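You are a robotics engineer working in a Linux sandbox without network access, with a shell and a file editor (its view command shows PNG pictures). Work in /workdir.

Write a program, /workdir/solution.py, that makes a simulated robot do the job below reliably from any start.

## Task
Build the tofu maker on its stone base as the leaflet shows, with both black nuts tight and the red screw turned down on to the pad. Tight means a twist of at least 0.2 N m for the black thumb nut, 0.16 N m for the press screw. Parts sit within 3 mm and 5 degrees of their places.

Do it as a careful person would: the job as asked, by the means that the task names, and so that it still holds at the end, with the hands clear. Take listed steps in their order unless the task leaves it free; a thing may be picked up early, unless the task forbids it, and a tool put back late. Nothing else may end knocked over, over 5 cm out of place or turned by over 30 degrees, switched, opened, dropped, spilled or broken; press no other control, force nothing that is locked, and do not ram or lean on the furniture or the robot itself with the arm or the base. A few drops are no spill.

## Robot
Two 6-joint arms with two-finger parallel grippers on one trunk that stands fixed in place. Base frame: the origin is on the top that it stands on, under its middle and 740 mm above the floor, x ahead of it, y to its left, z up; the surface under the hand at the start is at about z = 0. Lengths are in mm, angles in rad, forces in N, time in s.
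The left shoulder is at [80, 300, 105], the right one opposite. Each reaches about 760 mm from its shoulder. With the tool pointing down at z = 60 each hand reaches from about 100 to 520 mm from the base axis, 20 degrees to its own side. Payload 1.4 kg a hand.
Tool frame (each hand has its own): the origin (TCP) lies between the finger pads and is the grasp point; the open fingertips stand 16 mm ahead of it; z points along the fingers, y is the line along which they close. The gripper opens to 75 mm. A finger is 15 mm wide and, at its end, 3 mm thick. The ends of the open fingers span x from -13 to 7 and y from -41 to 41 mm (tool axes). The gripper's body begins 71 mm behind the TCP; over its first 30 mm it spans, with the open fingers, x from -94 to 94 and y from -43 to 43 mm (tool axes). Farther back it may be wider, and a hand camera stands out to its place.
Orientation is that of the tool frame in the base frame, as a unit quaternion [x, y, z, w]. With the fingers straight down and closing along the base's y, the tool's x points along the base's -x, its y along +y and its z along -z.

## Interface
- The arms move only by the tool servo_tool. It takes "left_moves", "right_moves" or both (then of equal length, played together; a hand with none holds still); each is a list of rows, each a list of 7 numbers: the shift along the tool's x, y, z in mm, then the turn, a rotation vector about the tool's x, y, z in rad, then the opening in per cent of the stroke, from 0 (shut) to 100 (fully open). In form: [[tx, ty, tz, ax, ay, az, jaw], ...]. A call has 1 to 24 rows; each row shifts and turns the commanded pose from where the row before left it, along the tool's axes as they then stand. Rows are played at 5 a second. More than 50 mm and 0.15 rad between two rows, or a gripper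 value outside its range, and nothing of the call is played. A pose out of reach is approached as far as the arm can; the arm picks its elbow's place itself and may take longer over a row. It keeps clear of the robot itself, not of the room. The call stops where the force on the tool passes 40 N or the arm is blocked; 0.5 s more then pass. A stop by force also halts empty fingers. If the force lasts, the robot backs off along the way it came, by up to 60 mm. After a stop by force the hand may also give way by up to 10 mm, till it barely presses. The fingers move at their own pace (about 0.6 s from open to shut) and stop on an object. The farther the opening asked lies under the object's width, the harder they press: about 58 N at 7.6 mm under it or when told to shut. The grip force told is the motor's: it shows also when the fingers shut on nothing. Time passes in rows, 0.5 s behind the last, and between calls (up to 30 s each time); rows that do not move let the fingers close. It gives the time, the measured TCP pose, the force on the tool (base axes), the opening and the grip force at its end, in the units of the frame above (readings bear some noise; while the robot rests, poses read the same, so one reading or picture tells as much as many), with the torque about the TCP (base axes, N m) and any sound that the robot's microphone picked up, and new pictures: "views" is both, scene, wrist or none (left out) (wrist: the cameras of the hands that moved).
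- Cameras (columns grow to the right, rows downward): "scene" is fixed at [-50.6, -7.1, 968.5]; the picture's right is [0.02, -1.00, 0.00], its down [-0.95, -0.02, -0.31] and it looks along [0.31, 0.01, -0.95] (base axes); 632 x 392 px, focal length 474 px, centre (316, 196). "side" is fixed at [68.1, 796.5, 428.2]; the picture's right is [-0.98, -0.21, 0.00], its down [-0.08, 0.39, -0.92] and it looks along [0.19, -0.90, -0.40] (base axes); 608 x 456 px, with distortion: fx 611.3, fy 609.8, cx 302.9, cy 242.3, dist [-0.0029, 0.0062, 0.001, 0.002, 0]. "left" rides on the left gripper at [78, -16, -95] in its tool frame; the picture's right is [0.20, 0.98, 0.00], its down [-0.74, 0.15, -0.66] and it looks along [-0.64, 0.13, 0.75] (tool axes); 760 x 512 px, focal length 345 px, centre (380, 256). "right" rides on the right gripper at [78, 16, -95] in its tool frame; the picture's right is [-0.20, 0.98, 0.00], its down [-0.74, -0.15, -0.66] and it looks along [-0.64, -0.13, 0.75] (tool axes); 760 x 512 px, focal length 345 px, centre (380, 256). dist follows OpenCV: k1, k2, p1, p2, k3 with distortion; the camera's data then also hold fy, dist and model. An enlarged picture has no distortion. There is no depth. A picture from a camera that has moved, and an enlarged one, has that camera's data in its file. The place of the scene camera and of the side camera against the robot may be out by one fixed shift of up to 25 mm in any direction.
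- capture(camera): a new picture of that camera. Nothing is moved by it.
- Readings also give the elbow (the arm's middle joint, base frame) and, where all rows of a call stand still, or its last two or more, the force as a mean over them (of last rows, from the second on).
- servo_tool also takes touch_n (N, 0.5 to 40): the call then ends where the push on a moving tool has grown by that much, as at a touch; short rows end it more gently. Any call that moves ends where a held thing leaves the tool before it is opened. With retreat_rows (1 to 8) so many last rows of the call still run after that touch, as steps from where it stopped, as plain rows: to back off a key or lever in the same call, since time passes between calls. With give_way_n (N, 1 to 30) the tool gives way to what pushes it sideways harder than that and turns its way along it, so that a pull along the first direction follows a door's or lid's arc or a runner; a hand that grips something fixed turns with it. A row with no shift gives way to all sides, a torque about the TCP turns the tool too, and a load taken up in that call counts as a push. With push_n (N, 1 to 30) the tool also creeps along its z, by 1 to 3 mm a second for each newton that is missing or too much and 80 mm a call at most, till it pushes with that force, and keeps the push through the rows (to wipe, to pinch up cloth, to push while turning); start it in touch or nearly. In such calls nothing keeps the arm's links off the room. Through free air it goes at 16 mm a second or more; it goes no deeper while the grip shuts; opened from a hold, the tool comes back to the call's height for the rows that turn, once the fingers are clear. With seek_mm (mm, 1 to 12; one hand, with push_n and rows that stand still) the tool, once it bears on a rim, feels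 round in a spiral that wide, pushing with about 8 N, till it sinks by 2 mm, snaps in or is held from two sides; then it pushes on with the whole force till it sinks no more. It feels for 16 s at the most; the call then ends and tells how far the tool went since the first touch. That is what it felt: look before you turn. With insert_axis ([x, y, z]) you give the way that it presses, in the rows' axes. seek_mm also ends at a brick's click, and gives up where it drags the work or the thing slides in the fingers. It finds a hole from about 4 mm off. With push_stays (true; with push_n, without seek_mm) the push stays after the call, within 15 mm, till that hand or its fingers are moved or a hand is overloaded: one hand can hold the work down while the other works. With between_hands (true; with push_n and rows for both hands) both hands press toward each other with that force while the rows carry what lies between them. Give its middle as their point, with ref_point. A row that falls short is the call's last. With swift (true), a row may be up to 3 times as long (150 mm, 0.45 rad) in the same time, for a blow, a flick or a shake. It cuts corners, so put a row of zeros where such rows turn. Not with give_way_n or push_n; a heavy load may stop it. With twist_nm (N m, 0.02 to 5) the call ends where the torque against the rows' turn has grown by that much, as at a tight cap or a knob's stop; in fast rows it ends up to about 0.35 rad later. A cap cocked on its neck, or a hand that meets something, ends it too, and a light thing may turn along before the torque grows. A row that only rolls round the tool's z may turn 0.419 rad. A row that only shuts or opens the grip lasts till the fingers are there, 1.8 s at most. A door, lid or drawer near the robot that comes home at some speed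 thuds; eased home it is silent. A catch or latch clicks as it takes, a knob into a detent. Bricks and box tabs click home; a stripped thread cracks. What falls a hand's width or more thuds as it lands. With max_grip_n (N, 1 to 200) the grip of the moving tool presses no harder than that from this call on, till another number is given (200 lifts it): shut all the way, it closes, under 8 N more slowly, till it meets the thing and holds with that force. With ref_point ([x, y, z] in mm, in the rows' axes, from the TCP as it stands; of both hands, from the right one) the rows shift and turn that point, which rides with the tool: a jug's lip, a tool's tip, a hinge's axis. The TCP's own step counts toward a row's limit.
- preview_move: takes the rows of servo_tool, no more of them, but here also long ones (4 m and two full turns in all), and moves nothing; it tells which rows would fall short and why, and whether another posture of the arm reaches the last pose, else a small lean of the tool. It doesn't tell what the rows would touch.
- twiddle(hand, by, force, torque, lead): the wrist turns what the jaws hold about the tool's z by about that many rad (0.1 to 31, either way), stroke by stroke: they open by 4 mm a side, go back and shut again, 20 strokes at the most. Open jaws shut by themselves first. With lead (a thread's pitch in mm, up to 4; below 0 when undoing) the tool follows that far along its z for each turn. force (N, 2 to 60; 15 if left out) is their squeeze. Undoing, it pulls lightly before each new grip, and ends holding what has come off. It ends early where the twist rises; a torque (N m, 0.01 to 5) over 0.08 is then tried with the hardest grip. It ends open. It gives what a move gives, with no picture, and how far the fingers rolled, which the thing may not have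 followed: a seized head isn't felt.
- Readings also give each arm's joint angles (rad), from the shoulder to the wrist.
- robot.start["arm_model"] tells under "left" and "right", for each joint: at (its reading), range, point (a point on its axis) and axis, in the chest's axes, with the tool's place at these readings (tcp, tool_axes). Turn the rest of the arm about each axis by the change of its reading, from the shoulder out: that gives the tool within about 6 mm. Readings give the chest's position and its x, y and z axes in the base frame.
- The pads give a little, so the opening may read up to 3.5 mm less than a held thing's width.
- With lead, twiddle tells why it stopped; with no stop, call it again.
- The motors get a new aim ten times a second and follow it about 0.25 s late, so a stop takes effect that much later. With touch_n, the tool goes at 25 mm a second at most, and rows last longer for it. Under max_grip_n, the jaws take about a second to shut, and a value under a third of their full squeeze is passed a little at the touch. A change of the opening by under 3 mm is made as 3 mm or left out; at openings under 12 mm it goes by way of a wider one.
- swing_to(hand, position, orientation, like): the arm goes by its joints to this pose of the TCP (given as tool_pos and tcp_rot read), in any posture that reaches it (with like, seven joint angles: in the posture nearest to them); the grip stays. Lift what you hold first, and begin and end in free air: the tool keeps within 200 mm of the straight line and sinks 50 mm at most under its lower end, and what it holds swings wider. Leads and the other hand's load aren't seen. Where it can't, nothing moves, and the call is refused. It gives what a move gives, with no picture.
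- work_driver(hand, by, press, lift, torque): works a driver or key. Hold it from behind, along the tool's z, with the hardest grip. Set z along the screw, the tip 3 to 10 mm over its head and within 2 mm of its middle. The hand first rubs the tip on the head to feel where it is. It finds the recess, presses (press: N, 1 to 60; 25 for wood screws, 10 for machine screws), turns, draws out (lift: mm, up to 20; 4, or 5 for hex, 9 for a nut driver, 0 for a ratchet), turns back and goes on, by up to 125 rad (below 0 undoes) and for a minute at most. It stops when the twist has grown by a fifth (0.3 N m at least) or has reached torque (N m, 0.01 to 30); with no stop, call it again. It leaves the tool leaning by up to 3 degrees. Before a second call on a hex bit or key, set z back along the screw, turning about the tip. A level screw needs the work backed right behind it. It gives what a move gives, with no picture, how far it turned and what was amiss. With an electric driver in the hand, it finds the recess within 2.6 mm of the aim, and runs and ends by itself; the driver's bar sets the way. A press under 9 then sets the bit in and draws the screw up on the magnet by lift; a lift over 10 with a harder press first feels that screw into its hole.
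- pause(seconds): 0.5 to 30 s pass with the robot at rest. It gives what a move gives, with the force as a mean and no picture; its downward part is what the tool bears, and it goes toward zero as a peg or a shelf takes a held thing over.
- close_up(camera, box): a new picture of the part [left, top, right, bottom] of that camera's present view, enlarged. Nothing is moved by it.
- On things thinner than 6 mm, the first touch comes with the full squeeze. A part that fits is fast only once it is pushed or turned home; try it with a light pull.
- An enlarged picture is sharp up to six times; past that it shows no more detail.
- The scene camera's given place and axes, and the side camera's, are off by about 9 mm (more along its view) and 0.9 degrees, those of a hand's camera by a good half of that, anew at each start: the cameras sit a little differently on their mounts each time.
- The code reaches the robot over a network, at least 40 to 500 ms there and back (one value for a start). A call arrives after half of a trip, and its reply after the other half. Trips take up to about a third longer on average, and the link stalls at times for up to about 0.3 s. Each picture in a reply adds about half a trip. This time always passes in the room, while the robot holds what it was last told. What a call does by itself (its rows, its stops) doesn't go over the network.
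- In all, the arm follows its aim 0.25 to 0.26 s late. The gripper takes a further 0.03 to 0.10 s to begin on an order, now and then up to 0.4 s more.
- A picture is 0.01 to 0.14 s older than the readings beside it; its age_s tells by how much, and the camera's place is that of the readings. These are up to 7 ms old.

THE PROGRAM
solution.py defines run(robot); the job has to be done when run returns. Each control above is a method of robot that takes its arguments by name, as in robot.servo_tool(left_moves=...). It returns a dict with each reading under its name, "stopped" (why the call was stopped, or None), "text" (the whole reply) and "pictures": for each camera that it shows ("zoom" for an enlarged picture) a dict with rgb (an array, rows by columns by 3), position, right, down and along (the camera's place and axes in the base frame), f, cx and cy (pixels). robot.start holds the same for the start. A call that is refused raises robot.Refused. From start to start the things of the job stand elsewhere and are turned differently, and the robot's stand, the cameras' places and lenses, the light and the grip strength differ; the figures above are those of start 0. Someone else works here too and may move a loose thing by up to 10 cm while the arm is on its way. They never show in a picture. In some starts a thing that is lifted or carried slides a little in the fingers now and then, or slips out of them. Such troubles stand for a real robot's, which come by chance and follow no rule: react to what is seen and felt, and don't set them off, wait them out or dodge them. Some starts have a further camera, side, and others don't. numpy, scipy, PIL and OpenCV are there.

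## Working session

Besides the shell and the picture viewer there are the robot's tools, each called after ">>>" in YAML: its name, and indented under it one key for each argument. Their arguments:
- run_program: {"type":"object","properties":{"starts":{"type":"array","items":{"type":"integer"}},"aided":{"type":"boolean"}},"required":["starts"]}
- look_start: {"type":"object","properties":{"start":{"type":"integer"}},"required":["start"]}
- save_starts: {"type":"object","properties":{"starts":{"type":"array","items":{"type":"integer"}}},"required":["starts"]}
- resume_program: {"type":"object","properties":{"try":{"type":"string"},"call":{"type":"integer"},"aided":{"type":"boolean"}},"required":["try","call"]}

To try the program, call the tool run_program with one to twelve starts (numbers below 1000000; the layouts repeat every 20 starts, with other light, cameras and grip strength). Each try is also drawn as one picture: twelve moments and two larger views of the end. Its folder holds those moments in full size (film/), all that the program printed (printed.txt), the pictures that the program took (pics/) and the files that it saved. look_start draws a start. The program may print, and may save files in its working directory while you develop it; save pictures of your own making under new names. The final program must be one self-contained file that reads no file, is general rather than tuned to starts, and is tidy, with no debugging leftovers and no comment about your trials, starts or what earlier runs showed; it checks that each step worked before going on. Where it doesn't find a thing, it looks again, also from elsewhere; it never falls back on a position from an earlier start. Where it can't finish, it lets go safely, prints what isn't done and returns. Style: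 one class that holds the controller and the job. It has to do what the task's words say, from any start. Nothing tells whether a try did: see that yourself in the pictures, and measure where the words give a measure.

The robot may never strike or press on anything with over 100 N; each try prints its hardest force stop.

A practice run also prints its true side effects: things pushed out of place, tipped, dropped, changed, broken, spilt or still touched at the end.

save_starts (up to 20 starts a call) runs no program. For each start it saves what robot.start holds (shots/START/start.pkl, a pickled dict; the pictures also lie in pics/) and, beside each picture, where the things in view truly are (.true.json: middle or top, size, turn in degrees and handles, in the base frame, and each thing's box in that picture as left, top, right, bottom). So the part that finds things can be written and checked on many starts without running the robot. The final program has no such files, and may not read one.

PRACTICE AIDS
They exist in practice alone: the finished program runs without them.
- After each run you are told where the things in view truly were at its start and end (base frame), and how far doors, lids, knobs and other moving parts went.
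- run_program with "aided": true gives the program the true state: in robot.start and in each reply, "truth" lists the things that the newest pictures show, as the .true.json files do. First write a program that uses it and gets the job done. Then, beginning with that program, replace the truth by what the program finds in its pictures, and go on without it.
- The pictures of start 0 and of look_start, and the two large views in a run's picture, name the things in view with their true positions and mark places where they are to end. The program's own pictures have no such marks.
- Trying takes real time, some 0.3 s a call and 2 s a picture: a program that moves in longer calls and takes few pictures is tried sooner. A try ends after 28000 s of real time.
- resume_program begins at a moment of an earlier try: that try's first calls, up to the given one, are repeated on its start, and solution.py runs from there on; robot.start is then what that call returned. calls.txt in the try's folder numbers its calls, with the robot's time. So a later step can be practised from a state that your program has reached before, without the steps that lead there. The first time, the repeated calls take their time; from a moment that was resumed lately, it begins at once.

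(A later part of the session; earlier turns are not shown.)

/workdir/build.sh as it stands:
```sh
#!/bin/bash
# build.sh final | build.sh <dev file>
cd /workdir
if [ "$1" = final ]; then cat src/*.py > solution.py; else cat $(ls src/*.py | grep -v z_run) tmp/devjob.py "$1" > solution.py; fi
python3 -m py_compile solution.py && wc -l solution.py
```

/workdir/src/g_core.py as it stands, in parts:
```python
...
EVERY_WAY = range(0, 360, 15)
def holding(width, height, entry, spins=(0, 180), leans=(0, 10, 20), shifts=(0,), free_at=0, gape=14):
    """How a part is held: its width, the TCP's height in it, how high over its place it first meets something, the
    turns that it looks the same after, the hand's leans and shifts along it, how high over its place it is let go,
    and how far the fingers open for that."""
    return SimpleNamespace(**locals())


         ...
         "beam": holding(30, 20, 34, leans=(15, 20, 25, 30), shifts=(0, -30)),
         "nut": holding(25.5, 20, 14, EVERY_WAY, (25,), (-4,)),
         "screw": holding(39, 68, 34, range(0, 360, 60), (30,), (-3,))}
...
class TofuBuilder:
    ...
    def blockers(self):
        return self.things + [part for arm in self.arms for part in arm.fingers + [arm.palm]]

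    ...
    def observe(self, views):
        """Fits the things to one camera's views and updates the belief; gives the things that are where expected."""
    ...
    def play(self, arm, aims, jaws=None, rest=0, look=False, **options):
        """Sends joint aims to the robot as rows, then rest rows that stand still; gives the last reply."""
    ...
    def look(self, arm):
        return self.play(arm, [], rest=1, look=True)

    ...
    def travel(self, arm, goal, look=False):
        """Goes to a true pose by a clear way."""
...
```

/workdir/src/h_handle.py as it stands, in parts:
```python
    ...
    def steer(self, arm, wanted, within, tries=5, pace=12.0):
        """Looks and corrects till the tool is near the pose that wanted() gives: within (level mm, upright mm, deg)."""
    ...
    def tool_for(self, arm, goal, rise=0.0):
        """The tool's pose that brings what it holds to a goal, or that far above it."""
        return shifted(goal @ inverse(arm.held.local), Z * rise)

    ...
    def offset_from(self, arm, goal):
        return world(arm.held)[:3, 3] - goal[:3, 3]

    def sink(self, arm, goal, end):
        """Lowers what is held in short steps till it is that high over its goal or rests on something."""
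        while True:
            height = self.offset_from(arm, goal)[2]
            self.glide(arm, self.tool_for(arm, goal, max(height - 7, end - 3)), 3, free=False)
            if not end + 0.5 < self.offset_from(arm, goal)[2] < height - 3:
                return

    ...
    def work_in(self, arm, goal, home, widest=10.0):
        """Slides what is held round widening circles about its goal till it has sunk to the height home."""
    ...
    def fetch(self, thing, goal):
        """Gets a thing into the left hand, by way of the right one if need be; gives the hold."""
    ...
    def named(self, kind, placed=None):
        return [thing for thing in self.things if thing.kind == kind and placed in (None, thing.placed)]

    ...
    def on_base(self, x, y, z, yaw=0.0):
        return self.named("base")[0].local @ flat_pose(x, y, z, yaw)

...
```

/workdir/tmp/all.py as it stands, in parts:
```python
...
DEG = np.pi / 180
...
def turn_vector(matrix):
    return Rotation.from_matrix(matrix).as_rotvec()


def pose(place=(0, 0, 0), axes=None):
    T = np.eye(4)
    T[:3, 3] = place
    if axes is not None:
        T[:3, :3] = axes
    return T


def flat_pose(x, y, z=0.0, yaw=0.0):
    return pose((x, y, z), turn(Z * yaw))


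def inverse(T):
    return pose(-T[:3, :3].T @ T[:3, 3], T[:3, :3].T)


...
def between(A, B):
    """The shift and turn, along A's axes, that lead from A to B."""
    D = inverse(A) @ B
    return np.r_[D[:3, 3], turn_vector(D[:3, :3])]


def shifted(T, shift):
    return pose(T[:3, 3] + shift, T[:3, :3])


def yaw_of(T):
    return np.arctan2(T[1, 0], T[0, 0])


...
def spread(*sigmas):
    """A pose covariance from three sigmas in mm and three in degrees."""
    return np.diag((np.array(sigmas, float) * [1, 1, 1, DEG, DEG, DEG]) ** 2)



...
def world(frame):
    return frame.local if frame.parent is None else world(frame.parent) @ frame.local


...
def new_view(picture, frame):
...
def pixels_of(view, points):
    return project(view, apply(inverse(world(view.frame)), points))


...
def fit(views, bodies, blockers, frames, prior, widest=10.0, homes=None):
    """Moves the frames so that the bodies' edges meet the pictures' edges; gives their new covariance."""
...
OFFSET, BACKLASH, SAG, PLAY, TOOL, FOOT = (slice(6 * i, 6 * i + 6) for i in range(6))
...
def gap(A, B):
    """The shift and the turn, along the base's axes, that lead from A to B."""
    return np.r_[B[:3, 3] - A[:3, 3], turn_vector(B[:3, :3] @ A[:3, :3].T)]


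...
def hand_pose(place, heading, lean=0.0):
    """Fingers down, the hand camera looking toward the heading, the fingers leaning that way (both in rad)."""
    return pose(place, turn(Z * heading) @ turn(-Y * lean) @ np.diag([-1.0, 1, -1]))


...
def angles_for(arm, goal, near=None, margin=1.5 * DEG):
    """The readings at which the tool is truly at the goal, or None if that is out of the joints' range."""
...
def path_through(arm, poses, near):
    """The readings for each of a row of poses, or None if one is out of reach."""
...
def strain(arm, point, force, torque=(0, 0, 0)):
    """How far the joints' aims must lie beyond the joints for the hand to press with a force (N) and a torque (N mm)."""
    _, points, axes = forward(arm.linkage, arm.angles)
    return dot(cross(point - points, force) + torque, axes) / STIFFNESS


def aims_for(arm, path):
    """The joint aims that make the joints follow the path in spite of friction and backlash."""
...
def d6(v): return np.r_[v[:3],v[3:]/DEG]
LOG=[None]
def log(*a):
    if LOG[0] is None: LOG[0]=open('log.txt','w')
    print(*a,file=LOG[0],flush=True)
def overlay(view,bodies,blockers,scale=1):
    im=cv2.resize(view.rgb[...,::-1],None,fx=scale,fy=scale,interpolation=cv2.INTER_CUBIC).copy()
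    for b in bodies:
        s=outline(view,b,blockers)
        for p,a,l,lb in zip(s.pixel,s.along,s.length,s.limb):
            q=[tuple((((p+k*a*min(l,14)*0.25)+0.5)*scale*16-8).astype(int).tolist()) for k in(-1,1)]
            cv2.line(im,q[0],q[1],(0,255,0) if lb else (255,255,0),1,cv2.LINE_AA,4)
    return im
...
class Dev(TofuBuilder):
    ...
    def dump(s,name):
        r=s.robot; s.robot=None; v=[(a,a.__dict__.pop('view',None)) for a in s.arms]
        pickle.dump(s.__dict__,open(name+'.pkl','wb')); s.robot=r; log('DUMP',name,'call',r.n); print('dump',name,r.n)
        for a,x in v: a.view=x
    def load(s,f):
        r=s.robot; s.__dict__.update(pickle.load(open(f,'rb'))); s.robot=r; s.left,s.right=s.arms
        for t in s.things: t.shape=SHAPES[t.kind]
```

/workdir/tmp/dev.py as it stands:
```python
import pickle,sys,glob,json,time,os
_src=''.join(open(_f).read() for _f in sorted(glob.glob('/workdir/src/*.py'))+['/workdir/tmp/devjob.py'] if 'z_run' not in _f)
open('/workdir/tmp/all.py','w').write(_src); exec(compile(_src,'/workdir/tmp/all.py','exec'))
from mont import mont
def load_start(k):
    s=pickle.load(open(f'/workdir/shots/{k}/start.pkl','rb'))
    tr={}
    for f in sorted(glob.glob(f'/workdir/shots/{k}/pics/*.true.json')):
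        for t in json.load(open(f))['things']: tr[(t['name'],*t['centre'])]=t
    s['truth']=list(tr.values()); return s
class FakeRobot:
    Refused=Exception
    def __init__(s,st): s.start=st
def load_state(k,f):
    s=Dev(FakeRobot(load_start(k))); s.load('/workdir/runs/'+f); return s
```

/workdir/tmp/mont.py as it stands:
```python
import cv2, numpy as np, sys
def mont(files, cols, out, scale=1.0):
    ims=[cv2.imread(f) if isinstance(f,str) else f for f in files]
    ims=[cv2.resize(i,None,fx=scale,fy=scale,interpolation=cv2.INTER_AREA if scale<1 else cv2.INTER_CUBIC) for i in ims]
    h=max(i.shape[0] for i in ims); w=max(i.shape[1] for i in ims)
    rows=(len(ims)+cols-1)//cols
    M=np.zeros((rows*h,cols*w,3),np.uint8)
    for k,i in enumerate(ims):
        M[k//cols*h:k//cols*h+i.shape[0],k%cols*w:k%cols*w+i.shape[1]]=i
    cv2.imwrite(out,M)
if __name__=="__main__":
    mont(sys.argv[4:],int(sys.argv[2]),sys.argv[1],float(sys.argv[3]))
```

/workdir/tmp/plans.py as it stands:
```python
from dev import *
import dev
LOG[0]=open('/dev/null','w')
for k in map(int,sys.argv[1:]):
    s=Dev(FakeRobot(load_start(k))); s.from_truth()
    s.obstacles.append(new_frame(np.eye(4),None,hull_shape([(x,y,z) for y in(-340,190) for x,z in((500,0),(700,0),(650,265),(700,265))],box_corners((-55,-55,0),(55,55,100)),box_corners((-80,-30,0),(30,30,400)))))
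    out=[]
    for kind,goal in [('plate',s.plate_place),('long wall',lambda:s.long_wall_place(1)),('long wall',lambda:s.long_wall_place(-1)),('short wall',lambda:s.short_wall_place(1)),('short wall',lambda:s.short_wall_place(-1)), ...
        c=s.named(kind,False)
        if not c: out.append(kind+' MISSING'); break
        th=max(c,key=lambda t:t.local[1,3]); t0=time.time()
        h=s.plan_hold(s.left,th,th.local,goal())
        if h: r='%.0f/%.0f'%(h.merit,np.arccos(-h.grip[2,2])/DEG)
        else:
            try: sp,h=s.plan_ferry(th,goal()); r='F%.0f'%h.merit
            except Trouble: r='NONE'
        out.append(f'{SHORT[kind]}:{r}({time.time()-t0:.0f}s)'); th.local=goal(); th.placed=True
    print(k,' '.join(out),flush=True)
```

>>> resume_program:
  try: "017_start1"
  call: 104

```text
start 1: the program ran to its end; ended at 568 s after 141 calls; force stops 0; side effects: none; picture: runs/018_start1/film.png
truly, at the start (base frame, mm): tofu maker base middle [331.0, 126.0, 88.0], turned -90.0 degrees; drain plate middle [260.0, -80.0, 6.0], turned -102.0 degrees; long mould wall middle [324.0, -277.0, 40.0], turned -2.0 degrees; short mould wall middle [327.0, -189.0, 40.0], turned -2.0 degrees; long mould wall middle [323.0, -321.0, 40.0], turned -2.0 degrees; short mould wall middle [325.0, -233.0, 40.0], turned -2.0 degrees; pressing board middle [185.0, 210.0, 20.0], turned -74.0 degrees; pressure pad middle [181.0, -17.0, 8.0], turned -82.0 degrees; cross beam middle [449.0, 133.0, 10.0], turned -89.0 degrees; black thumb nut middle [405.0, -52.0, 8.0], turned -109.0 degrees; black thumb nut middle [456.0, -91.0, 8.0], turned -97.0 degrees; press screw middle [365.0, 339.0, 41.0], turned -98.0 degrees; screw stand middle [365.0,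 339.0, 16.0], turned -98.0 degrees; drying rack middle [325.0, -255.0, 10.0], turned -2.0 degrees; green leaf glass middle [305.0, 460.0, 38.0], turned -90.0 degrees; amber tea flask middle [210.0, 460.0, 33.0], turned -90.0 degrees
truly, at the end (base frame, mm): tofu maker base middle [331.0, 126.0, 88.0], turned -90.0 degrees; drain plate middle [331.0, 126.0, 38.0], turned -90.0 degrees; long mould wall middle [368.0, 126.0, 62.0], turned 90.0 degrees; short mould wall middle [330.0, 65.0, 62.0], turned 180.0 degrees; long mould wall middle [294.0, 126.0, 62.0], turned 90.0 degrees; short mould wall middle [331.0, 187.0, 62.0], turned -180.0 degrees; pressing board middle [330.0, 127.0, 100.0], turned -90.0 degrees; pressure pad middle [331.0, 127.0, 120.0], turned -107.0 degrees; cross beam middle [331.0, 127.0, 152.0], turned -90.0 degrees; black thumb nut middle [405.0, -52.0, 8.0], turned -109.0 degrees; black thumb nut middle [456.0, -91.0, 8.0], turned -97.0 degrees; drying rack middle [325.0, -255.0, 10.0], turned -2.0 degrees; screw stand middle [365.0, 339.0, 16.0], turned -98.0 degrees; tofu maker leaflet middle [602.0, -71.0, 133.0], turned -94.0 degrees; green leaf glass middle [305.0, 460.0, 38.0], turned -90.0 degrees; amber tea flask middle [210.0, 460.0, 33.0], turned -90.0 degrees
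dump short 188
dump pad 224
dump beam 245
```

```bash
cd /workdir && grep "sunk\|stir\|SET\|SLID\|hold\|ferry\|TEXT" runs/018_start1/log.txt | cut -c1-160
```

```text
ferry [230.   0.] 90.0 -6.49963121174959
hold short wall -9.824905570404711 [ 0.  0. 60.] 14.999999999999995
   sunk [-0.7 -0.4 18.2 -0.  -0.  -0.1] [ 2.  -2.8  1. ]
SET short wall True [-0.  -0.3 -0.1 -0.1  0.  -0.1]
ferry [230.   0.] 90.0 -6.4841052834659045
hold short wall -9.735091832592751 [ 0.  0. 60.] 14.999999999999995
   sunk [-0.4 -1.5 58.9 -0.  -0.1 -0.3] [ 2.3 -1.3  1.5]
   stir 4.0 [0. 0.] [-2.1  3.4] [-1.9 -0.9 56.9 -0.2  0.2 -0.5] [ 3.5 -1.   2.3]
   stir 4.0 [0. 0.] [-3.4 -2.1] [-5.7 -0.9 51.9  0.7  0.8 -0.1] [-3.6  1.9 -2.5]
   stir 4.0 [0. 0.] [ 2.1 -3.4] [-4.1 -1.3 45.2  0.8  1.5 -0. ] [-5.5  0.6 -3.1]
   stir 3.0 [0. 0.] [2.6 1.6] [ 0.4 -0.  41.   0.4  1.1 -0.2] [ 0.5 -1.5 -1. ]
   stir 3.0 [0. 0.] [-1.6  2.6] [-1.6  1.7 37.3  0.3  0.4  0. ] [ 2.7 -0.1  0.7]
   stir 3.0 [0. 0.] [-2.6 -1.6] [-2.9  0.1 32.2  0.7  0.6  0.1] [-2.1  2.1 -2.5]
   stir 3.0 [0. 0.] [ 1.6 -2.6] [-1.6 -0.7 28.2  0.7  0.7  0. ] [-2.  -0.4 -0.7]
   stir 3.0 [0. 0.] [2.6 1.6] [-0.2  0.  23.9  0.1  0.9 -0.4] [ 2.4 -2.6  2. ]
   sunk [-0.1  0.1 23.7  0.   1.1 -0.4] [ 1.7 -2.3  0.1]
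SET short wall True [-0.5  0.2 -0.   0.3  1.2  0.2]
hold board -7.507071071400167 [ 0.  0. 32.] 10.000000000000012
   sunk [-0.7  0.1  0.3  0.1 -0.2 -0.1] [ 1.7 -1.   4.3]
SET board True [-0.7 -0.1 -0.6 -0.  -0.4 -0.1]
hold pad -8.142628707867337 [ 0.  0. 20.] 19.999999999999993
   sunk [ 0.9  0.3 -0.1  0.1 -0.2  0.1] [ 1.6 -0.8  1.9]
SET pad True [ 0.8  0.3 -0.2  0.3  0.1  0.1]
hold beam -12.186083850995782 [ 0.  0. 20.] 25.000000000000004
   sunk [ 0.2 -0.2 19.4  0.4 -0.9  0.2] [ 2.8 -0.4  4.2]
   stir 4.0 [0. 0.] [-4.  -0.2] [-0.4 -1.  14.2  0.5  0.1 -0. ] [-3.5  2.1 -4. ]
   stir 4.0 [0. 0.] [ 0.2 -4. ] [-0.1  0.9  7.7  1.4  0.7  0.2] [-3.3  1.5 -3.9]
   stir 3.0 [0. 0.] [3.  0.1] [-0.6  1.4  1.1  0.7  1.5  0.1] [ 3.  -2.9  0.3]
   sunk [-0.6  0.7  1.2  0.3  1.4  0. ] [ 3.1 -2.6  0.8]
SET beam True [-0.9  0.9  0.3  0.   0.5  0.1]
```

View /workdir/runs/018_start1/film.png

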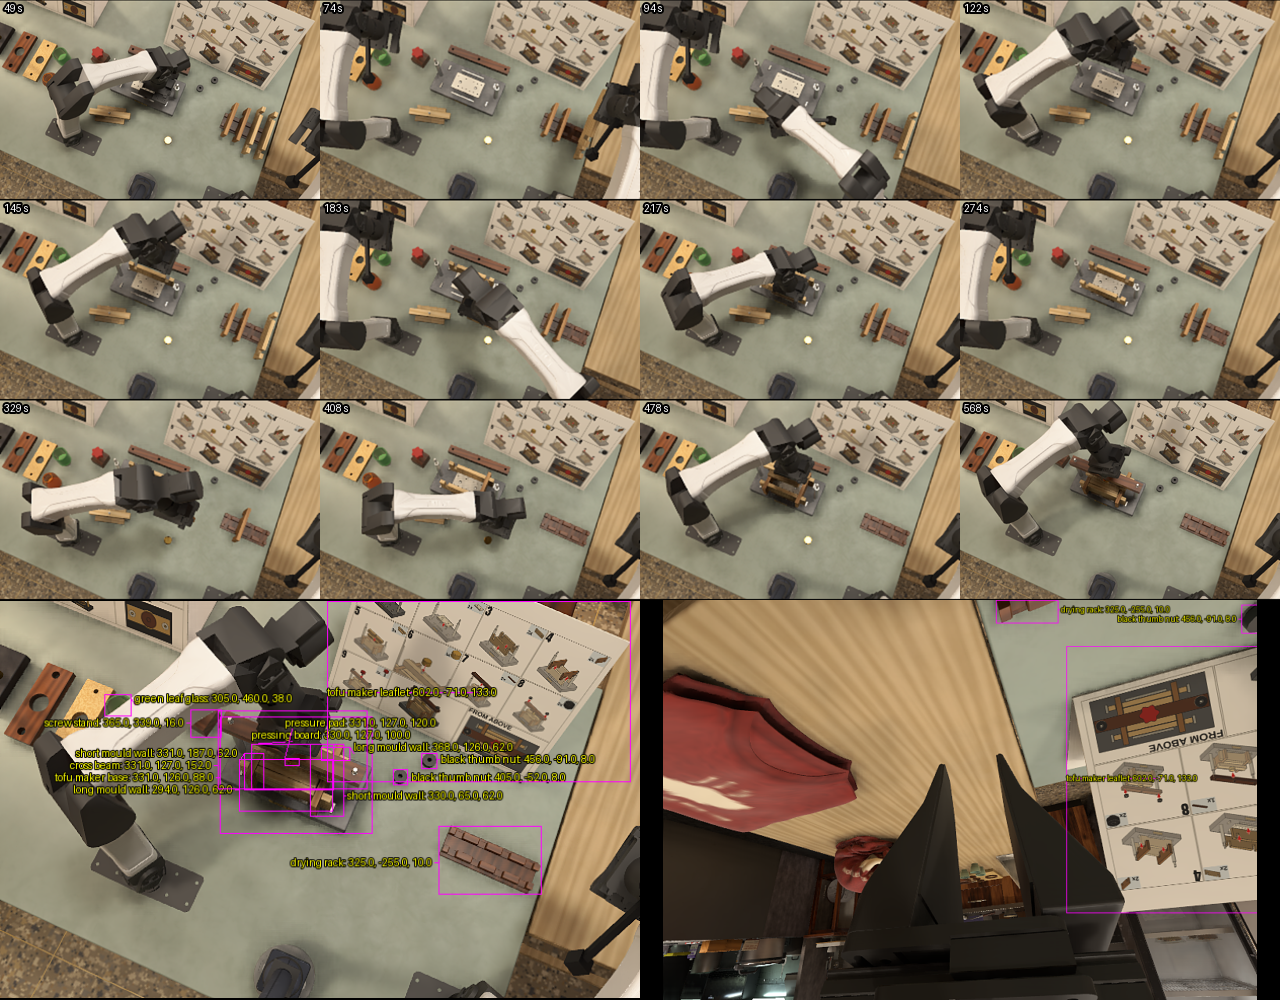

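```bash
cd /workdir
cd tmp && cat > sw.py <<'E'
from dev import *
s=load_state(1,'018_start1/beam.pkl'); L=s.left
print(L.linkage.range/DEG, L.error[OFFSET]/DEG)
for name,x,zs in(('nutR',108,(197.5,183.5)),('nutL',-108,(197.5,183.5)),('screw',0,(232,198))):
  P=s.on_base(x,0,0)[:3,3]; bear=np.arctan2(*(P-L.linkage.point[0])[1::-1])
  for z in zs:
    out=[]
    for lean in(15,20,25,30,35,40,45):
        ok=[h for h in range(-100,101,2) if angles_for(L,hand_pose((*P[:2],z),bear+h*DEG,lean*DEG),None,2.5*DEG) is not None]
        out.append(f'{lean}:{ok[0]}..{ok[-1]}' if ok else f'{lean}:-')
    print(name,z,' '.join(out))
E
python3 sw.py
```

```text
[[-148.  173.]
 [ -88.  118.]
 [   2.  175.]
 [ -88.   88.]
 [   2.  178.]
 [-118.  118.]] [ 0.1  0.3  0.7 -1.1  0.1 -0.9]
nutR 197.5 15:-10..12 20:-46..46 25:-56..58 30:-62..62 35:-66..66 40:-68..68 45:-68..70
nutR 183.5 15:-40..40 20:-56..58 25:-64..64 30:-66..68 35:-70..70 40:-70..72 45:-72..72
nutL 197.5 15:-56..56 20:-62..64 25:-66..66 30:-68..68 35:-68..70 40:-68..70 45:-68..68
nutL 183.5 15:-68..70 20:-72..72 25:-72..74 30:-74..74 35:-72..74 40:-72..72 45:-72..72
screw 232 15:- 20:-32..34 25:-46..48 30:-54..54 35:-58..60 40:-60..62 45:-62..64
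screw 198 15:-50..52 20:-60..62 25:-64..66 30:-68..68 35:-68..70 40:-70..70 45:-70..70
```

```bash
cd /workdir && python3 - <<'E'
p='src/g_core.py'; s=open(p).read()
s=s.replace('holding(25.5, 20, 14, EVERY_WAY, (25,), (-4,))','holding(25.5, 21, 14, EVERY_WAY, (28,), (-5,))')
open(p,'w').write(s)
E
cat > tmp/t5.py <<'E'
def tr(s,name):
    return [(t['centre'],t['yaw'],t['foot_top_z']) for t in s.robot.truth if name in t['name'] and t['centre'][2]>100]
def run(robot):
    robot.start=dict(pickle.load(open('/workdir/shots/1/start.pkl','rb')))
    s=Dev(robot)
    try:
        s.load('/workdir/runs/018_start1/beam.pkl'); s.robot.n=245; L=s.left
        nut=max(s.named('nut',False),key=lambda t:t.local[1,3])
        P=lambda: s.on_base(108,0,162)[:3,3]
        bear=np.arctan2(*(P()-L.linkage.point[0])[1::-1])
        goal=lambda h: flat_pose(*P(),bear+h*DEG)
        hold=s.fetch(nut,goal(0))
        s.travel(L,s.tool_for(L,goal(50),24),look=True)
        s.steer(L,lambda:s.tool_for(L,goal(50),18),(1,2.5,1),3)
        s.dump('above')
        s.sink(L,goal(50),0); s.look(L)
        log('sunk',d6(gap(goal(50),world(nut))),L.force,tr(s,'nut'))
        s.dump('on')
        def swing(a,b,z,load,**k):
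            hs=np.linspace(a,b,17)[1:]
            path=path_through(L,[shifted(goal(h),Z*z)@G for h in hs],L.angles)
            r=s.play(L,aims_for(L,path[1:]+strain(L,P()+Z*z,-Z*load)),look=True,**k)
            log('swing',a,b,L.stopped,d6(gap(shifted(goal(b),Z*z)@G,L.tool.local)),L.force,L.torque.round(2).tolist(),tr(s,'nut'))
        G=inverse(nut.local); z=s.offset_from(L,goal(50))[2]
        swing(50,-50,z,3)
        log('after',d6(gap(goal(-50),world(nut))))
        s.dump('turned')
        z=s.offset_from(L,goal(50))[2]
        path=path_through(L,[s.tool_for(L,goal(-50),z+d) for d in(2,4,6)],L.angles)
        s.play(L,aims_for(L,path[1:]),look=True)
        log('pull',d6(gap(goal(-50),world(nut))),L.force,tr(s,'nut'))
    except Exception: traceback.print_exc(file=LOG[0]); traceback.print_exc()
E
./build.sh tmp/t5.py
```

```text
1449 solution.py
```

>>> resume_program:
  try: "018_start1"
  call: 245
  aided: true

```text
start 1: the program ran to its end; ended at 603 s after 16 calls; force stops 0; side effects: tp nut0 is still touched; picture: runs/019_start1/film.png
truly, at the start (base frame, mm): tofu maker base middle [331.0, 126.0, 88.0], turned -90.0 degrees; drain plate middle [260.0, -80.0, 6.0], turned -102.0 degrees; long mould wall middle [324.0, -277.0, 40.0], turned -2.0 degrees; short mould wall middle [327.0, -189.0, 40.0], turned -2.0 degrees; long mould wall middle [323.0, -321.0, 40.0], turned -2.0 degrees; short mould wall middle [325.0, -233.0, 40.0], turned -2.0 degrees; pressing board middle [185.0, 210.0, 20.0], turned -74.0 degrees; pressure pad middle [181.0, -17.0, 8.0], turned -82.0 degrees; cross beam middle [449.0, 133.0, 10.0], turned -89.0 degrees; black thumb nut middle [405.0, -52.0, 8.0], turned -109.0 degrees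; black thumb nut middle [456.0, -91.0, 8.0], turned -97.0 degrees; press screw middle [365.0, 339.0, 41.0], turned -98.0 degrees; screw stand middle [365.0, 339.0, 16.0], turned -98.0 degrees; drying rack middle [325.0, -255.0, 10.0], turned -2.0 degrees; green leaf glass middle [305.0, 460.0, 38.0], turned -90.0 degrees; amber tea flask middle [210.0, 460.0, 33.0], turned -90.0 degrees
truly, at the end (base frame, mm): tofu maker base middle [331.0, 126.0, 88.0], turned -90.0 degrees; drain plate middle [331.0, 126.0, 38.0], turned -90.0 degrees; long mould wall middle [367.0, 126.0, 62.0], turned 90.0 degrees; short mould wall middle [330.0, 65.0, 62.0], turned 180.0 degrees; long mould wall middle [294.0, 127.0, 62.0], turned 90.0 degrees; short mould wall middle [330.0, 188.0, 62.0], turned 180.0 degrees; pressing board middle [330.0, 126.0, 100.0], turned -91.0 degrees; pressure pad middle [331.0, 127.0, 120.0], turned -107.0 degrees; cross beam middle [331.0, 126.0, 152.0], turned -90.0 degrees; black thumb nut middle [330.0, 19.0, 183.0], turned 148.0 degrees; black thumb nut middle [456.0, -91.0, 8.0], turned -97.0 degrees; press screw middle [365.0, 339.0, 41.0], turned -98.0 degrees; drying rack middle [325.0, -255.0, 10.0], turned -2.0 degrees; tofu maker leaflet middle [602.0, -71.0, 133.0], turned -94.0 degrees
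dump above 256
dump on 259
dump turned 260
```

```bash
cd /workdir && cut -c1-190 runs/019_start1/log.txt; python3 tmp/mont.py tmp/m.jpg 2 1.0 runs/019_start1/o0250.jpg runs/019_start1/o0256.jpg runs/019_start1/o0259.jpg runs/019_start1/o0260.jpg
```

```text
hold nut -10.065927480028183 [-5.  0. 21.] 27.999999999999993
#246 left at [401.8 -57.  203.6] miss [-1.3  3.4 -3.2  1.2  0.7  0.2] F [-3.3  5.2 -3.9] 
  #247 t=574.6 seen B66 L96 S77 N79 N81
#247 left at [396.6 -54.3  67.9] miss [ 3.1  0.3  1.5  0.1 -0.   0. ] F [ 3.7 -5.7  0.9] 
  #248 t=576.6 seen B70 L89 S83 N81 N72
#248 left at [400.1 -54.3  47.9] miss [ 0.5  1.2 -1.   0.1  0.   0.2] F [-1.2  0.   1.5] 
  #249 t=578.8 seen B72 L95 S98 N70 N61
#249 left at [400.2 -53.3  19.6] miss [ 0.5  0.   1.   0.2 -0.  -0.1] F [ 2.8 -3.7  1.8] 
  #251 held nut 0.82 op 23.8 grip 52.2 [-0.5  0.4  1.4 -0.2 -0.4 -0.1] 
  #251 t=582.6 seen B78 L94 S88 N79
#251 left at [400.7 -54.4  54.1] miss [-1.1  1.3 -0.6 -0.1 -0.2 -0.1] F [-0.4 -0.1 -2. ] 
#252 left at [400.  -53.4 224.1] miss [ 1.4 -0.   7.4 -0.9 -0.8  0.1] F [ 3.  -3.8  0.5] 
#253 left at [324.4  14.3 235.3] miss [-0.9  3.3 -3.8  0.7  0.5 -0.1] F [ 2.1 -3.   1.4] 
  #254 held nut 0.76 op 23.8 grip 52.5 [-0.5  0.1  0.4  0.1  0.8 -0.1] 
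  #254 t=589.2 seen B68 L84 S89 L98 Bd73 Pd65 Bm91 N86
#254 left at [323.6  17.6 208.4] miss [ 0.1  0.8 -1.5 -0.2  0.1  0.3] F [-0.6  0.   0.6] 
  #255 held nut 0.83 op 23.8 grip 52.6 [-0.3  0.1  0.3 -0.   0.3 -0. ] 
  #255 t=590.7 seen B70 L84 S88 L98 S91 Bd75 Pd64 Bm89 N87
#255 left at [322.5  20.1 201.7] miss [ 1.  -2.4 -2.  -0.3 -0.2 -0.3] F [ 3.  -4.6  3.3] 
  #256 held nut 0.80 op 23.8 grip 52.2 [-0.1  0.   0.2 -0.   0.1  0. ] 
  #256 t=592.3 seen B74 L85 S88 L98 Bd74 Pd66 Bm90 N88
#256 left at [321.6  17.6 201.2] miss [ 0.9 -0.   0.  -0.3 -0.   0.3] F [ 3.2 -2.9  1.8] 
DUMP above call 256
#257 left at [321.6  17.  195.3] miss [ 1.   0.5 -1.1 -0.  -0.   0.1] F [ 1.9 -4.   3.5] 
#258 left at [321.7  17.4 194.9] miss [ 0.9  0.2 -6.6  0.8  0.7 -0. ] F [ 0.8 -3.1  4.7] 
  #259 held nut 0.77 op 23.8 grip 52.0 [-0.1  0.   0.1 -0.   0.1 -0. ] 
  #259 t=596.9 seen B76 L86 S86 L98 Bd74 Pd68 Bm86 N89
sunk [-0.6 -0.4 12.4 -0.9 -0.6 -0. ] [ 1.6 -3.2  5. ] [([326.0, 17.0, 184.0], -112.0, [176.0, 192.0])]
DUMP on call 259
  #260 held nut 0.78 op 23.8 grip 52.4 [-0.1  0.1  0.2 -0.   0.1 -0. ] 
  #260 t=601.3 seen Bm86 N89
swing 50 -50 None [ 1.6 -2.9 -0.1 -0.6 -0.5 -0. ] [-4.4  3.4 -1.1] [-0.01, -0.07, 0.09] [([332.0, 19.0, 184.0], 148.0, [176.0, 192.0])]
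after [ 1.8 -3.3 12.2 -0.5 -0.5  0. ]
DUMP turned call 260
  #261 held nut 0.79 op 23.8 grip 51.9 [-0.1  0.   0.2 -0.   0.   0. ] 
  #261 t=602.9 seen Bm89 N90
pull [-0.  -3.1 11.   0.1  1.  -0.1] [-3.9  1.7 -3.7] [([330.0, 19.0, 183.0], 148.0, [175.0, 191.0])][ WARN:0@0.009] global loadsave.cpp:275 findDecoder imread_('runs/019_start1/o0250.jpg'): can't open/read file: check file path/integrity
Traceback (most recent call last):
  File "/workdir/tmp/mont.py", line 12, in <module>
    mont(sys.argv[4:],int(sys.argv[2]),sys.argv[1],float(sys.argv[3]))
    ~~~~^^^^^^^^^^^^^^^^^^^^^^^^^^^^^^^^^^^^^^^^^^^^^^^^^^^^^^^^^^^^^^
  File "/workdir/tmp/mont.py", line 4, in mont
    ims=[cv2.resize(i,None,fx=scale,fy=scale,interpolation=cv2.INTER_AREA if scale<1 else cv2.INTER_CUBIC) for i in ims]
         ~~~~~~~~~~^^^^^^^^^^^^^^^^^^^^^^^^^^^^^^^^^^^^^^^^^^^^^^^^^^^^^^^^^^^^^^^^^^^^^^^^^^^^^^^^^^^^^^^
cv2.error: OpenCV(4.12.0) /io/opencv/modules/imgproc/src/resize.cpp:4208: error: (-215:Assertion failed) !ssize.empty() in function 'resize'
```

View /workdir/tmp/m.jpg

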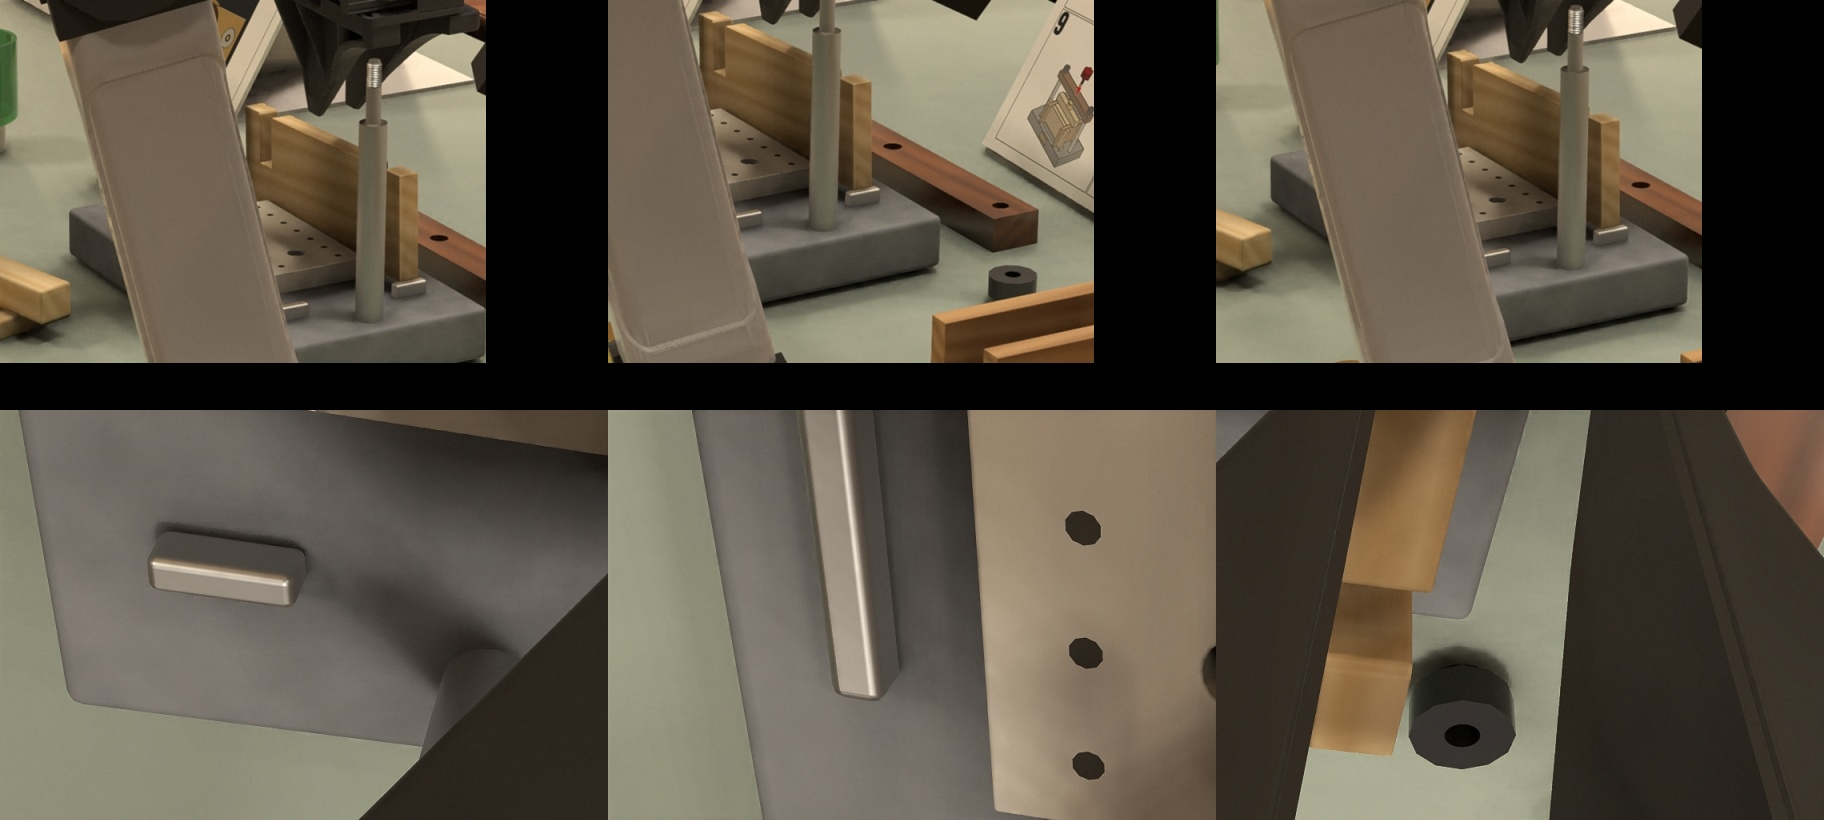

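```bash
cd /workdir && python3 tmp/mont.py tmp/m.jpg 2 1.0 runs/019_start1/o0249.jpg runs/019_start1/o0256.jpg runs/019_start1/o0259.jpg runs/019_start1/o0260.jpg; python3 - <<'E'
import sys,os; sys.path.insert(0,'/workdir/tmp'); os.chdir('/workdir/tmp')
from dev import *
for n in('above','on','turned'):
    s=load_state(1,f'019_start1/{n}.pkl')
    print(n,'base',s.named('base')[0].local[:3,3],yaw_of(s.named('base')[0].local)/DEG,'post',s.on_base(108,0,176)[:3,3],'nut',world(s.left.held)[:3,3],'beam',s.named('beam')[0].local[:3,3])
    print(d6(between(inverse(hand_pose((-5,0,21),0,28*DEG)),s.left.held.local)), s.left.camera.local[:3,3], s.left.error[TOOL])
E
```

```text
above base [331.  126.3   0.2] -90.36473289666014 post [330.4  18.6 176.4] nut [329.5  18.7 180.8] beam [330.9 126.5 142.1]
[2.7 0.5 0.5 0.  0.8 0.2] [ 62.9 -16.4 -87.9] [ 0.5 -0.1 -1.   0.   0.   0. ]
on base [331.  126.3   0.2] -90.35267618802587 post [330.5  18.6 176.4] nut [329.9  18.1 174.8] beam [330.9 126.4 142.3]
[2.8 0.6 0.4 0.1 0.9 0.2] [ 62.9 -16.4 -87.9] [ 0.5 -0.1 -1.   0.   0.   0. ]
turned base [331.  126.3   0.2] -90.36238079141792 post [330.5  18.6 176.4] nut [332.3  15.3 174.7] beam [330.9 126.4 142.3]
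[3.  0.6 0.3 0.  1.  0.2] [ 62.9 -16.4 -87.9] [ 0.5 -0.1 -1.1  0.   0.   0. ]
```

View /workdir/tmp/m.jpg

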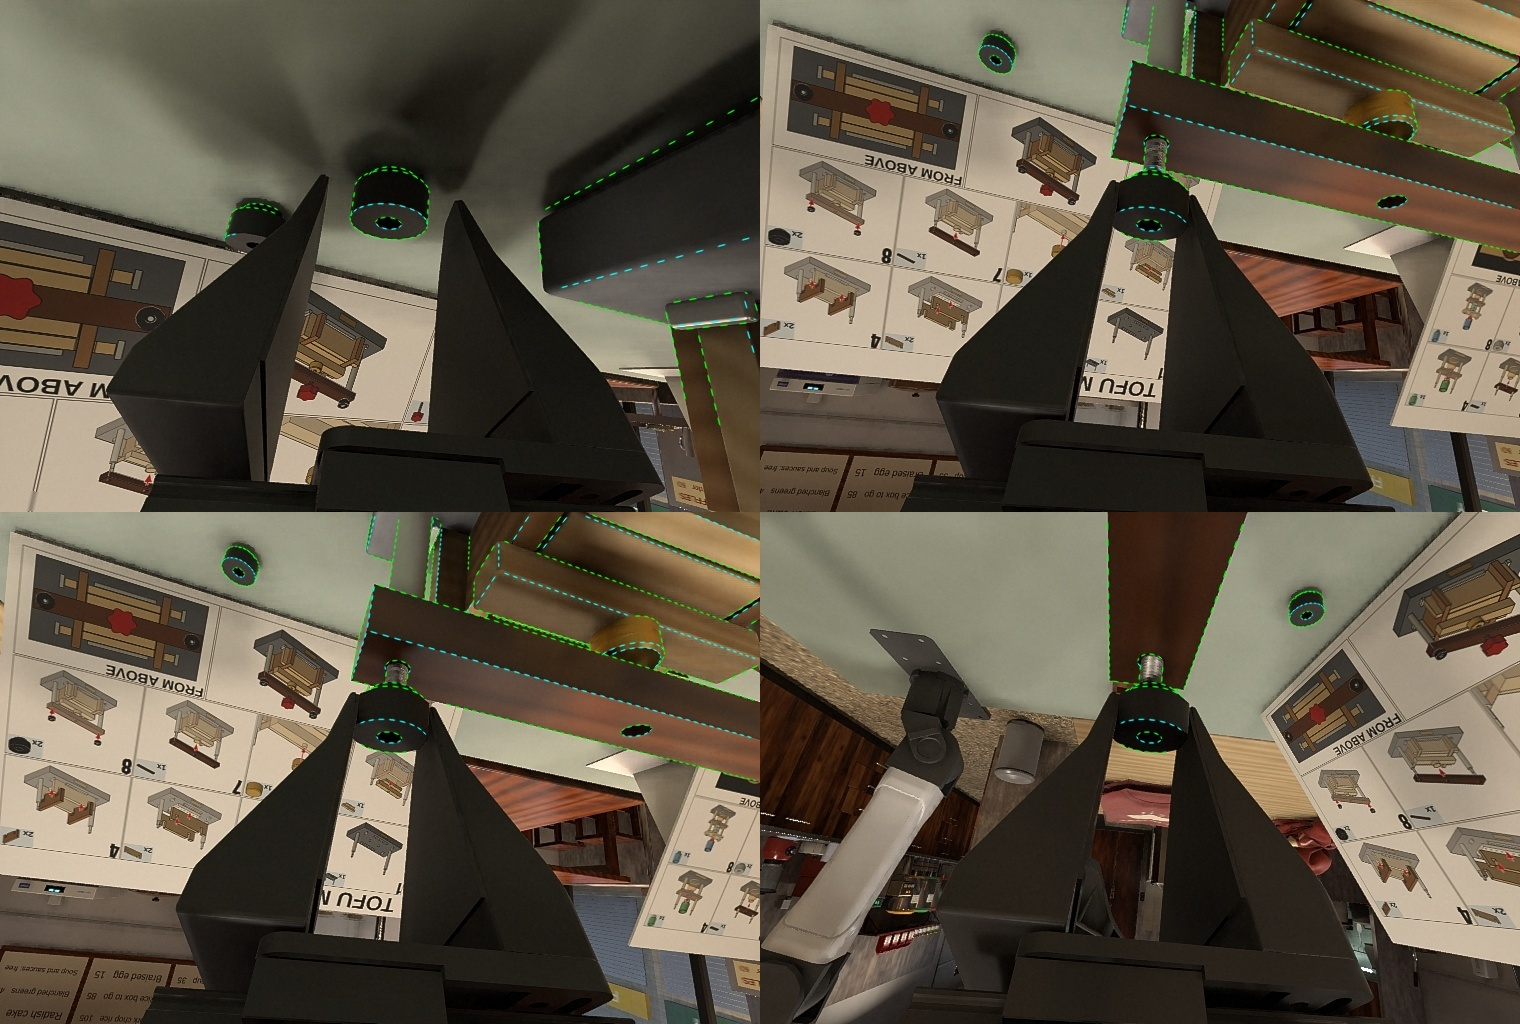

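```bash
cd /workdir && cat > tmp/t6.py <<'E'
def run(robot):
    robot.start=dict(pickle.load(open('/workdir/shots/1/start.pkl','rb')))
    s=Dev(robot); s.load('/workdir/runs/019_start1/above.pkl'); L=s.left
    ims={}
    def px(p,P):
        d=np.array(P)-p['position']; z=d@np.array(p['along'])
        return p['cx']+p['f']*(d@np.array(p['right']))/z, p['cy']+p['f']*(d@np.array(p['down']))/z
    p=robot.capture(camera='side')['pictures']['side']; u,v=px(p,(328,18,185)); w=50
    ims['side']=robot.close_up(camera='side',box=[int(u-w),int(v-w*.75),int(u+w),int(v+w*.75)])['pictures']['zoom']
    ims['left']=robot.close_up(camera='left',box=[300,120,490,248])['pictures']['zoom']
    R=s.right
    s.travel(R,hand_pose((330,-230,215),80*DEG,55*DEG),True)
    u,v=pixels_of(R.view,world(L.held)[:3,3]+Z*8); w=63
    ims['right']=robot.close_up(camera='right',box=[int(u-w),int(v-w*.67),int(u+w),int(v+w*.67)])['pictures']['zoom']
    for k,p in ims.items(): cv2.imwrite(f'z_{k}.png',p['rgb'][...,::-1])
    pickle.dump(ims,open('ims.pkl','wb')); s.dump('st')
E
./build.sh tmp/t6.py; python3 -c "
import json
for t in json.load(open('/workdir/shots/1/pics/000_scene.true.json'))['things']:
    if 'nut' in t['name'] or 'screw' in t['name'] or 'pad' in t['name']: print(t)"
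```

```text
1433 solution.py
{'name': 'pressure pad', 'centre': [181.0, -17.0, 8.0], 'size': [28.0, 28.0, 16.0], 'yaw': -82.0, 'tilt': 0, 'foot_top_z': [0.0, 16.0], 'box': [324, 268, 340, 284]}
{'name': 'black thumb nut', 'centre': [405.0, -52.0, 8.0], 'size': [26.0, 26.0, 16.0], 'yaw': -109.0, 'tilt': 0, 'foot_top_z': [0.0, 16.0], 'box': [388, 166, 402, 181]}
{'name': 'black thumb nut', 'centre': [456.0, -91.0, 8.0], 'size': [26.0, 26.0, 16.0], 'yaw': -97.0, 'tilt': 0, 'foot_top_z': [0.0, 16.0], 'box': [416, 150, 431, 165]}
{'name': 'press screw', 'centre': [365.0, 339.0, 41.0], 'size': [44.0, 39.0, 70.0], 'yaw': -98.0, 'tilt': 0, 'foot_top_z': [6.0, 76.0], 'box': [182, 94, 205, 116]}
{'name': 'screw stand', 'centre': [365.0, 339.0, 16.0], 'size': [50.0, 50.0, 32.0], 'yaw': -98.0, 'tilt': 0, 'foot_top_z': [0.0, 32.0], 'box': [179, 102, 218, 134]}
```

>>> resume_program:
  try: "019_start1"
  call: 256

```text
start 1: the program ran to its end; ended at 598 s after 5 calls; force stops 0; side effects: tp nut0 is still touched; picture: runs/020_start1/film.png
truly, at the start (base frame, mm): tofu maker base middle [331.0, 126.0, 88.0], turned -90.0 degrees; drain plate middle [260.0, -80.0, 6.0], turned -102.0 degrees; long mould wall middle [324.0, -277.0, 40.0], turned -2.0 degrees; short mould wall middle [327.0, -189.0, 40.0], turned -2.0 degrees; long mould wall middle [323.0, -321.0, 40.0], turned -2.0 degrees; short mould wall middle [325.0, -233.0, 40.0], turned -2.0 degrees; pressing board middle [185.0, 210.0, 20.0], turned -74.0 degrees; pressure pad middle [181.0, -17.0, 8.0], turned -82.0 degrees; cross beam middle [449.0, 133.0, 10.0], turned -89.0 degrees; black thumb nut middle [405.0, -52.0, 8.0], turned -109.0 degrees; black thumb nut middle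 [456.0, -91.0, 8.0], turned -97.0 degrees; press screw middle [365.0, 339.0, 41.0], turned -98.0 degrees; screw stand middle [365.0, 339.0, 16.0], turned -98.0 degrees; drying rack middle [325.0, -255.0, 10.0], turned -2.0 degrees; green leaf glass middle [305.0, 460.0, 38.0], turned -90.0 degrees; amber tea flask middle [210.0, 460.0, 33.0], turned -90.0 degrees
truly, at the end (base frame, mm): tofu maker base middle [331.0, 126.0, 88.0], turned -90.0 degrees; long mould wall middle [367.0, 126.0, 62.0], turned 90.0 degrees; short mould wall middle [330.0, 65.0, 62.0], turned 180.0 degrees; long mould wall middle [294.0, 127.0, 62.0], turned 90.0 degrees; short mould wall middle [330.0, 188.0, 62.0], turned 180.0 degrees; pressing board middle [330.0, 126.0, 100.0], turned -91.0 degrees; pressure pad middle [331.0, 127.0, 120.0], turned -107.0 degrees; cross beam middle [331.0, 126.0, 152.0], turned -90.0 degrees; black thumb nut middle [325.0, 17.0, 190.0], turned -117.0 degrees; black thumb nut middle [456.0, -91.0, 8.0], turned -97.0 degrees; press screw middle [365.0, 339.0, 41.0], turned -98.0 degrees; drying rack middle [325.0, -255.0, 10.0], turned -2.0 degrees; tofu maker leaflet middle [602.0, -71.0, 133.0], turned -94.0 degrees; screw stand middle [365.0, 339.0, 16.0], turned -98.0 degrees
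dump st 1
```

```bash
cd /workdir && R=runs/020_start1 && python3 tmp/mont.py tmp/m.jpg 3 0.85 $R/z_side.png $R/z_left.png $R/z_right.png
```

```text
(no output)
```

View /workdir/tmp/m.jpg

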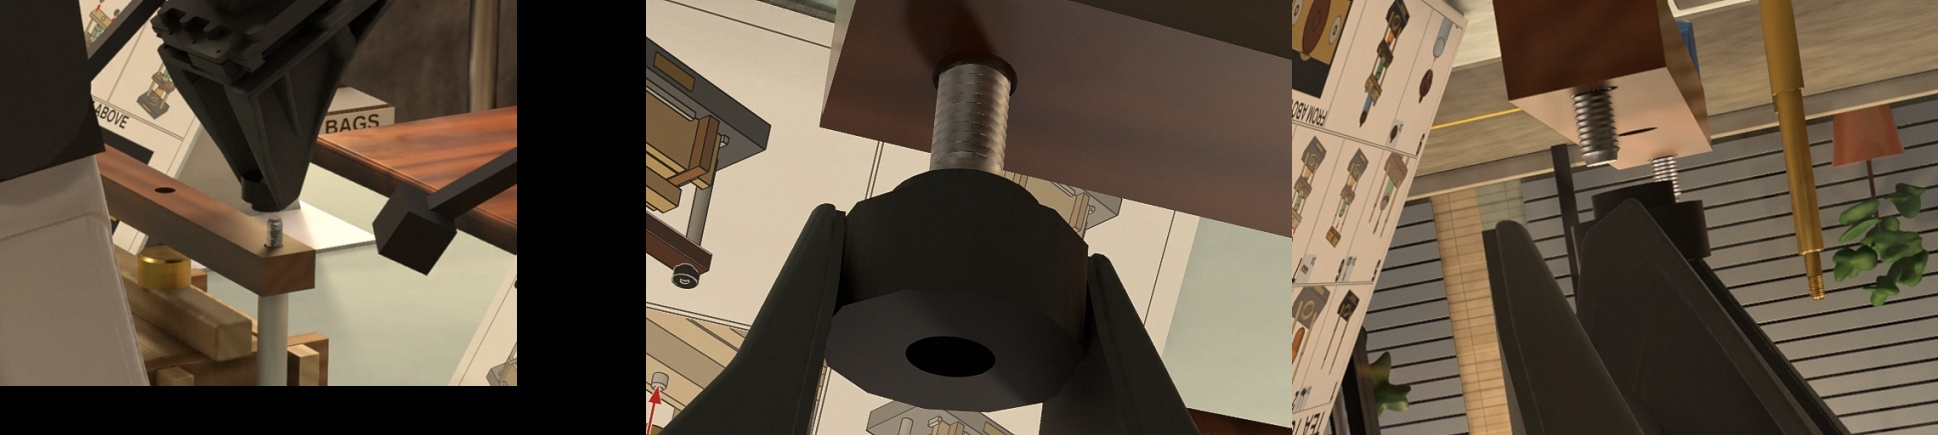

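```bash
cd /workdir/tmp && cat > sw.py <<'E'
from dev import *
s=load_state(1,'020_start1/st.pkl'); L=s.left
ims=pickle.load(open('/workdir/runs/020_start1/ims.pkl','rb'))
nut=L.held; out=[]
v=new_view(ims['left'],L.camera); vr=new_view(ims['right'],s.right.camera)
print(ims['left']['f'],ims['left']['cx'],ims['left']['cy'], world(L.camera)[:3,3], world(nut)[:3,3])
out.append(overlay(v,s.things+L.fingers,s.blockers()))
s.observe([v]); print('cam',world(L.camera)[:3,3])
out.append(overlay(vr,s.things+L.fingers,s.blockers()))
cov=fit([v],[nut],s.blockers(),[nut],spread(5,5,5,5,5,5)); print(world(nut)[:3,3],turn_vector(world(nut)[:3,:3]@flat_pose(0,0,0,-yaw_of(world(nut)))[:3,:3])/DEG)
out.append(overlay(v,s.things+L.fingers,s.blockers()))
nut.local=inverse(L.tool.local)@pose((325,17,182),world(nut)[:3,:3])
out.append(overlay(v,s.things+L.fingers,s.blockers()))
cv2.imwrite('m.jpg',np.vstack([np.hstack(out[:2]),np.hstack(out[2:])]))
E
python3 sw.py
```

```text
1380.1 320.0 544.0 [225.2  -5.  248.3] [329.2  18.5 181.1]
cam [225.3  -5.1 248.2]
[329.8  18.5 180.8] [-0.1 -2.  -0. ]
```

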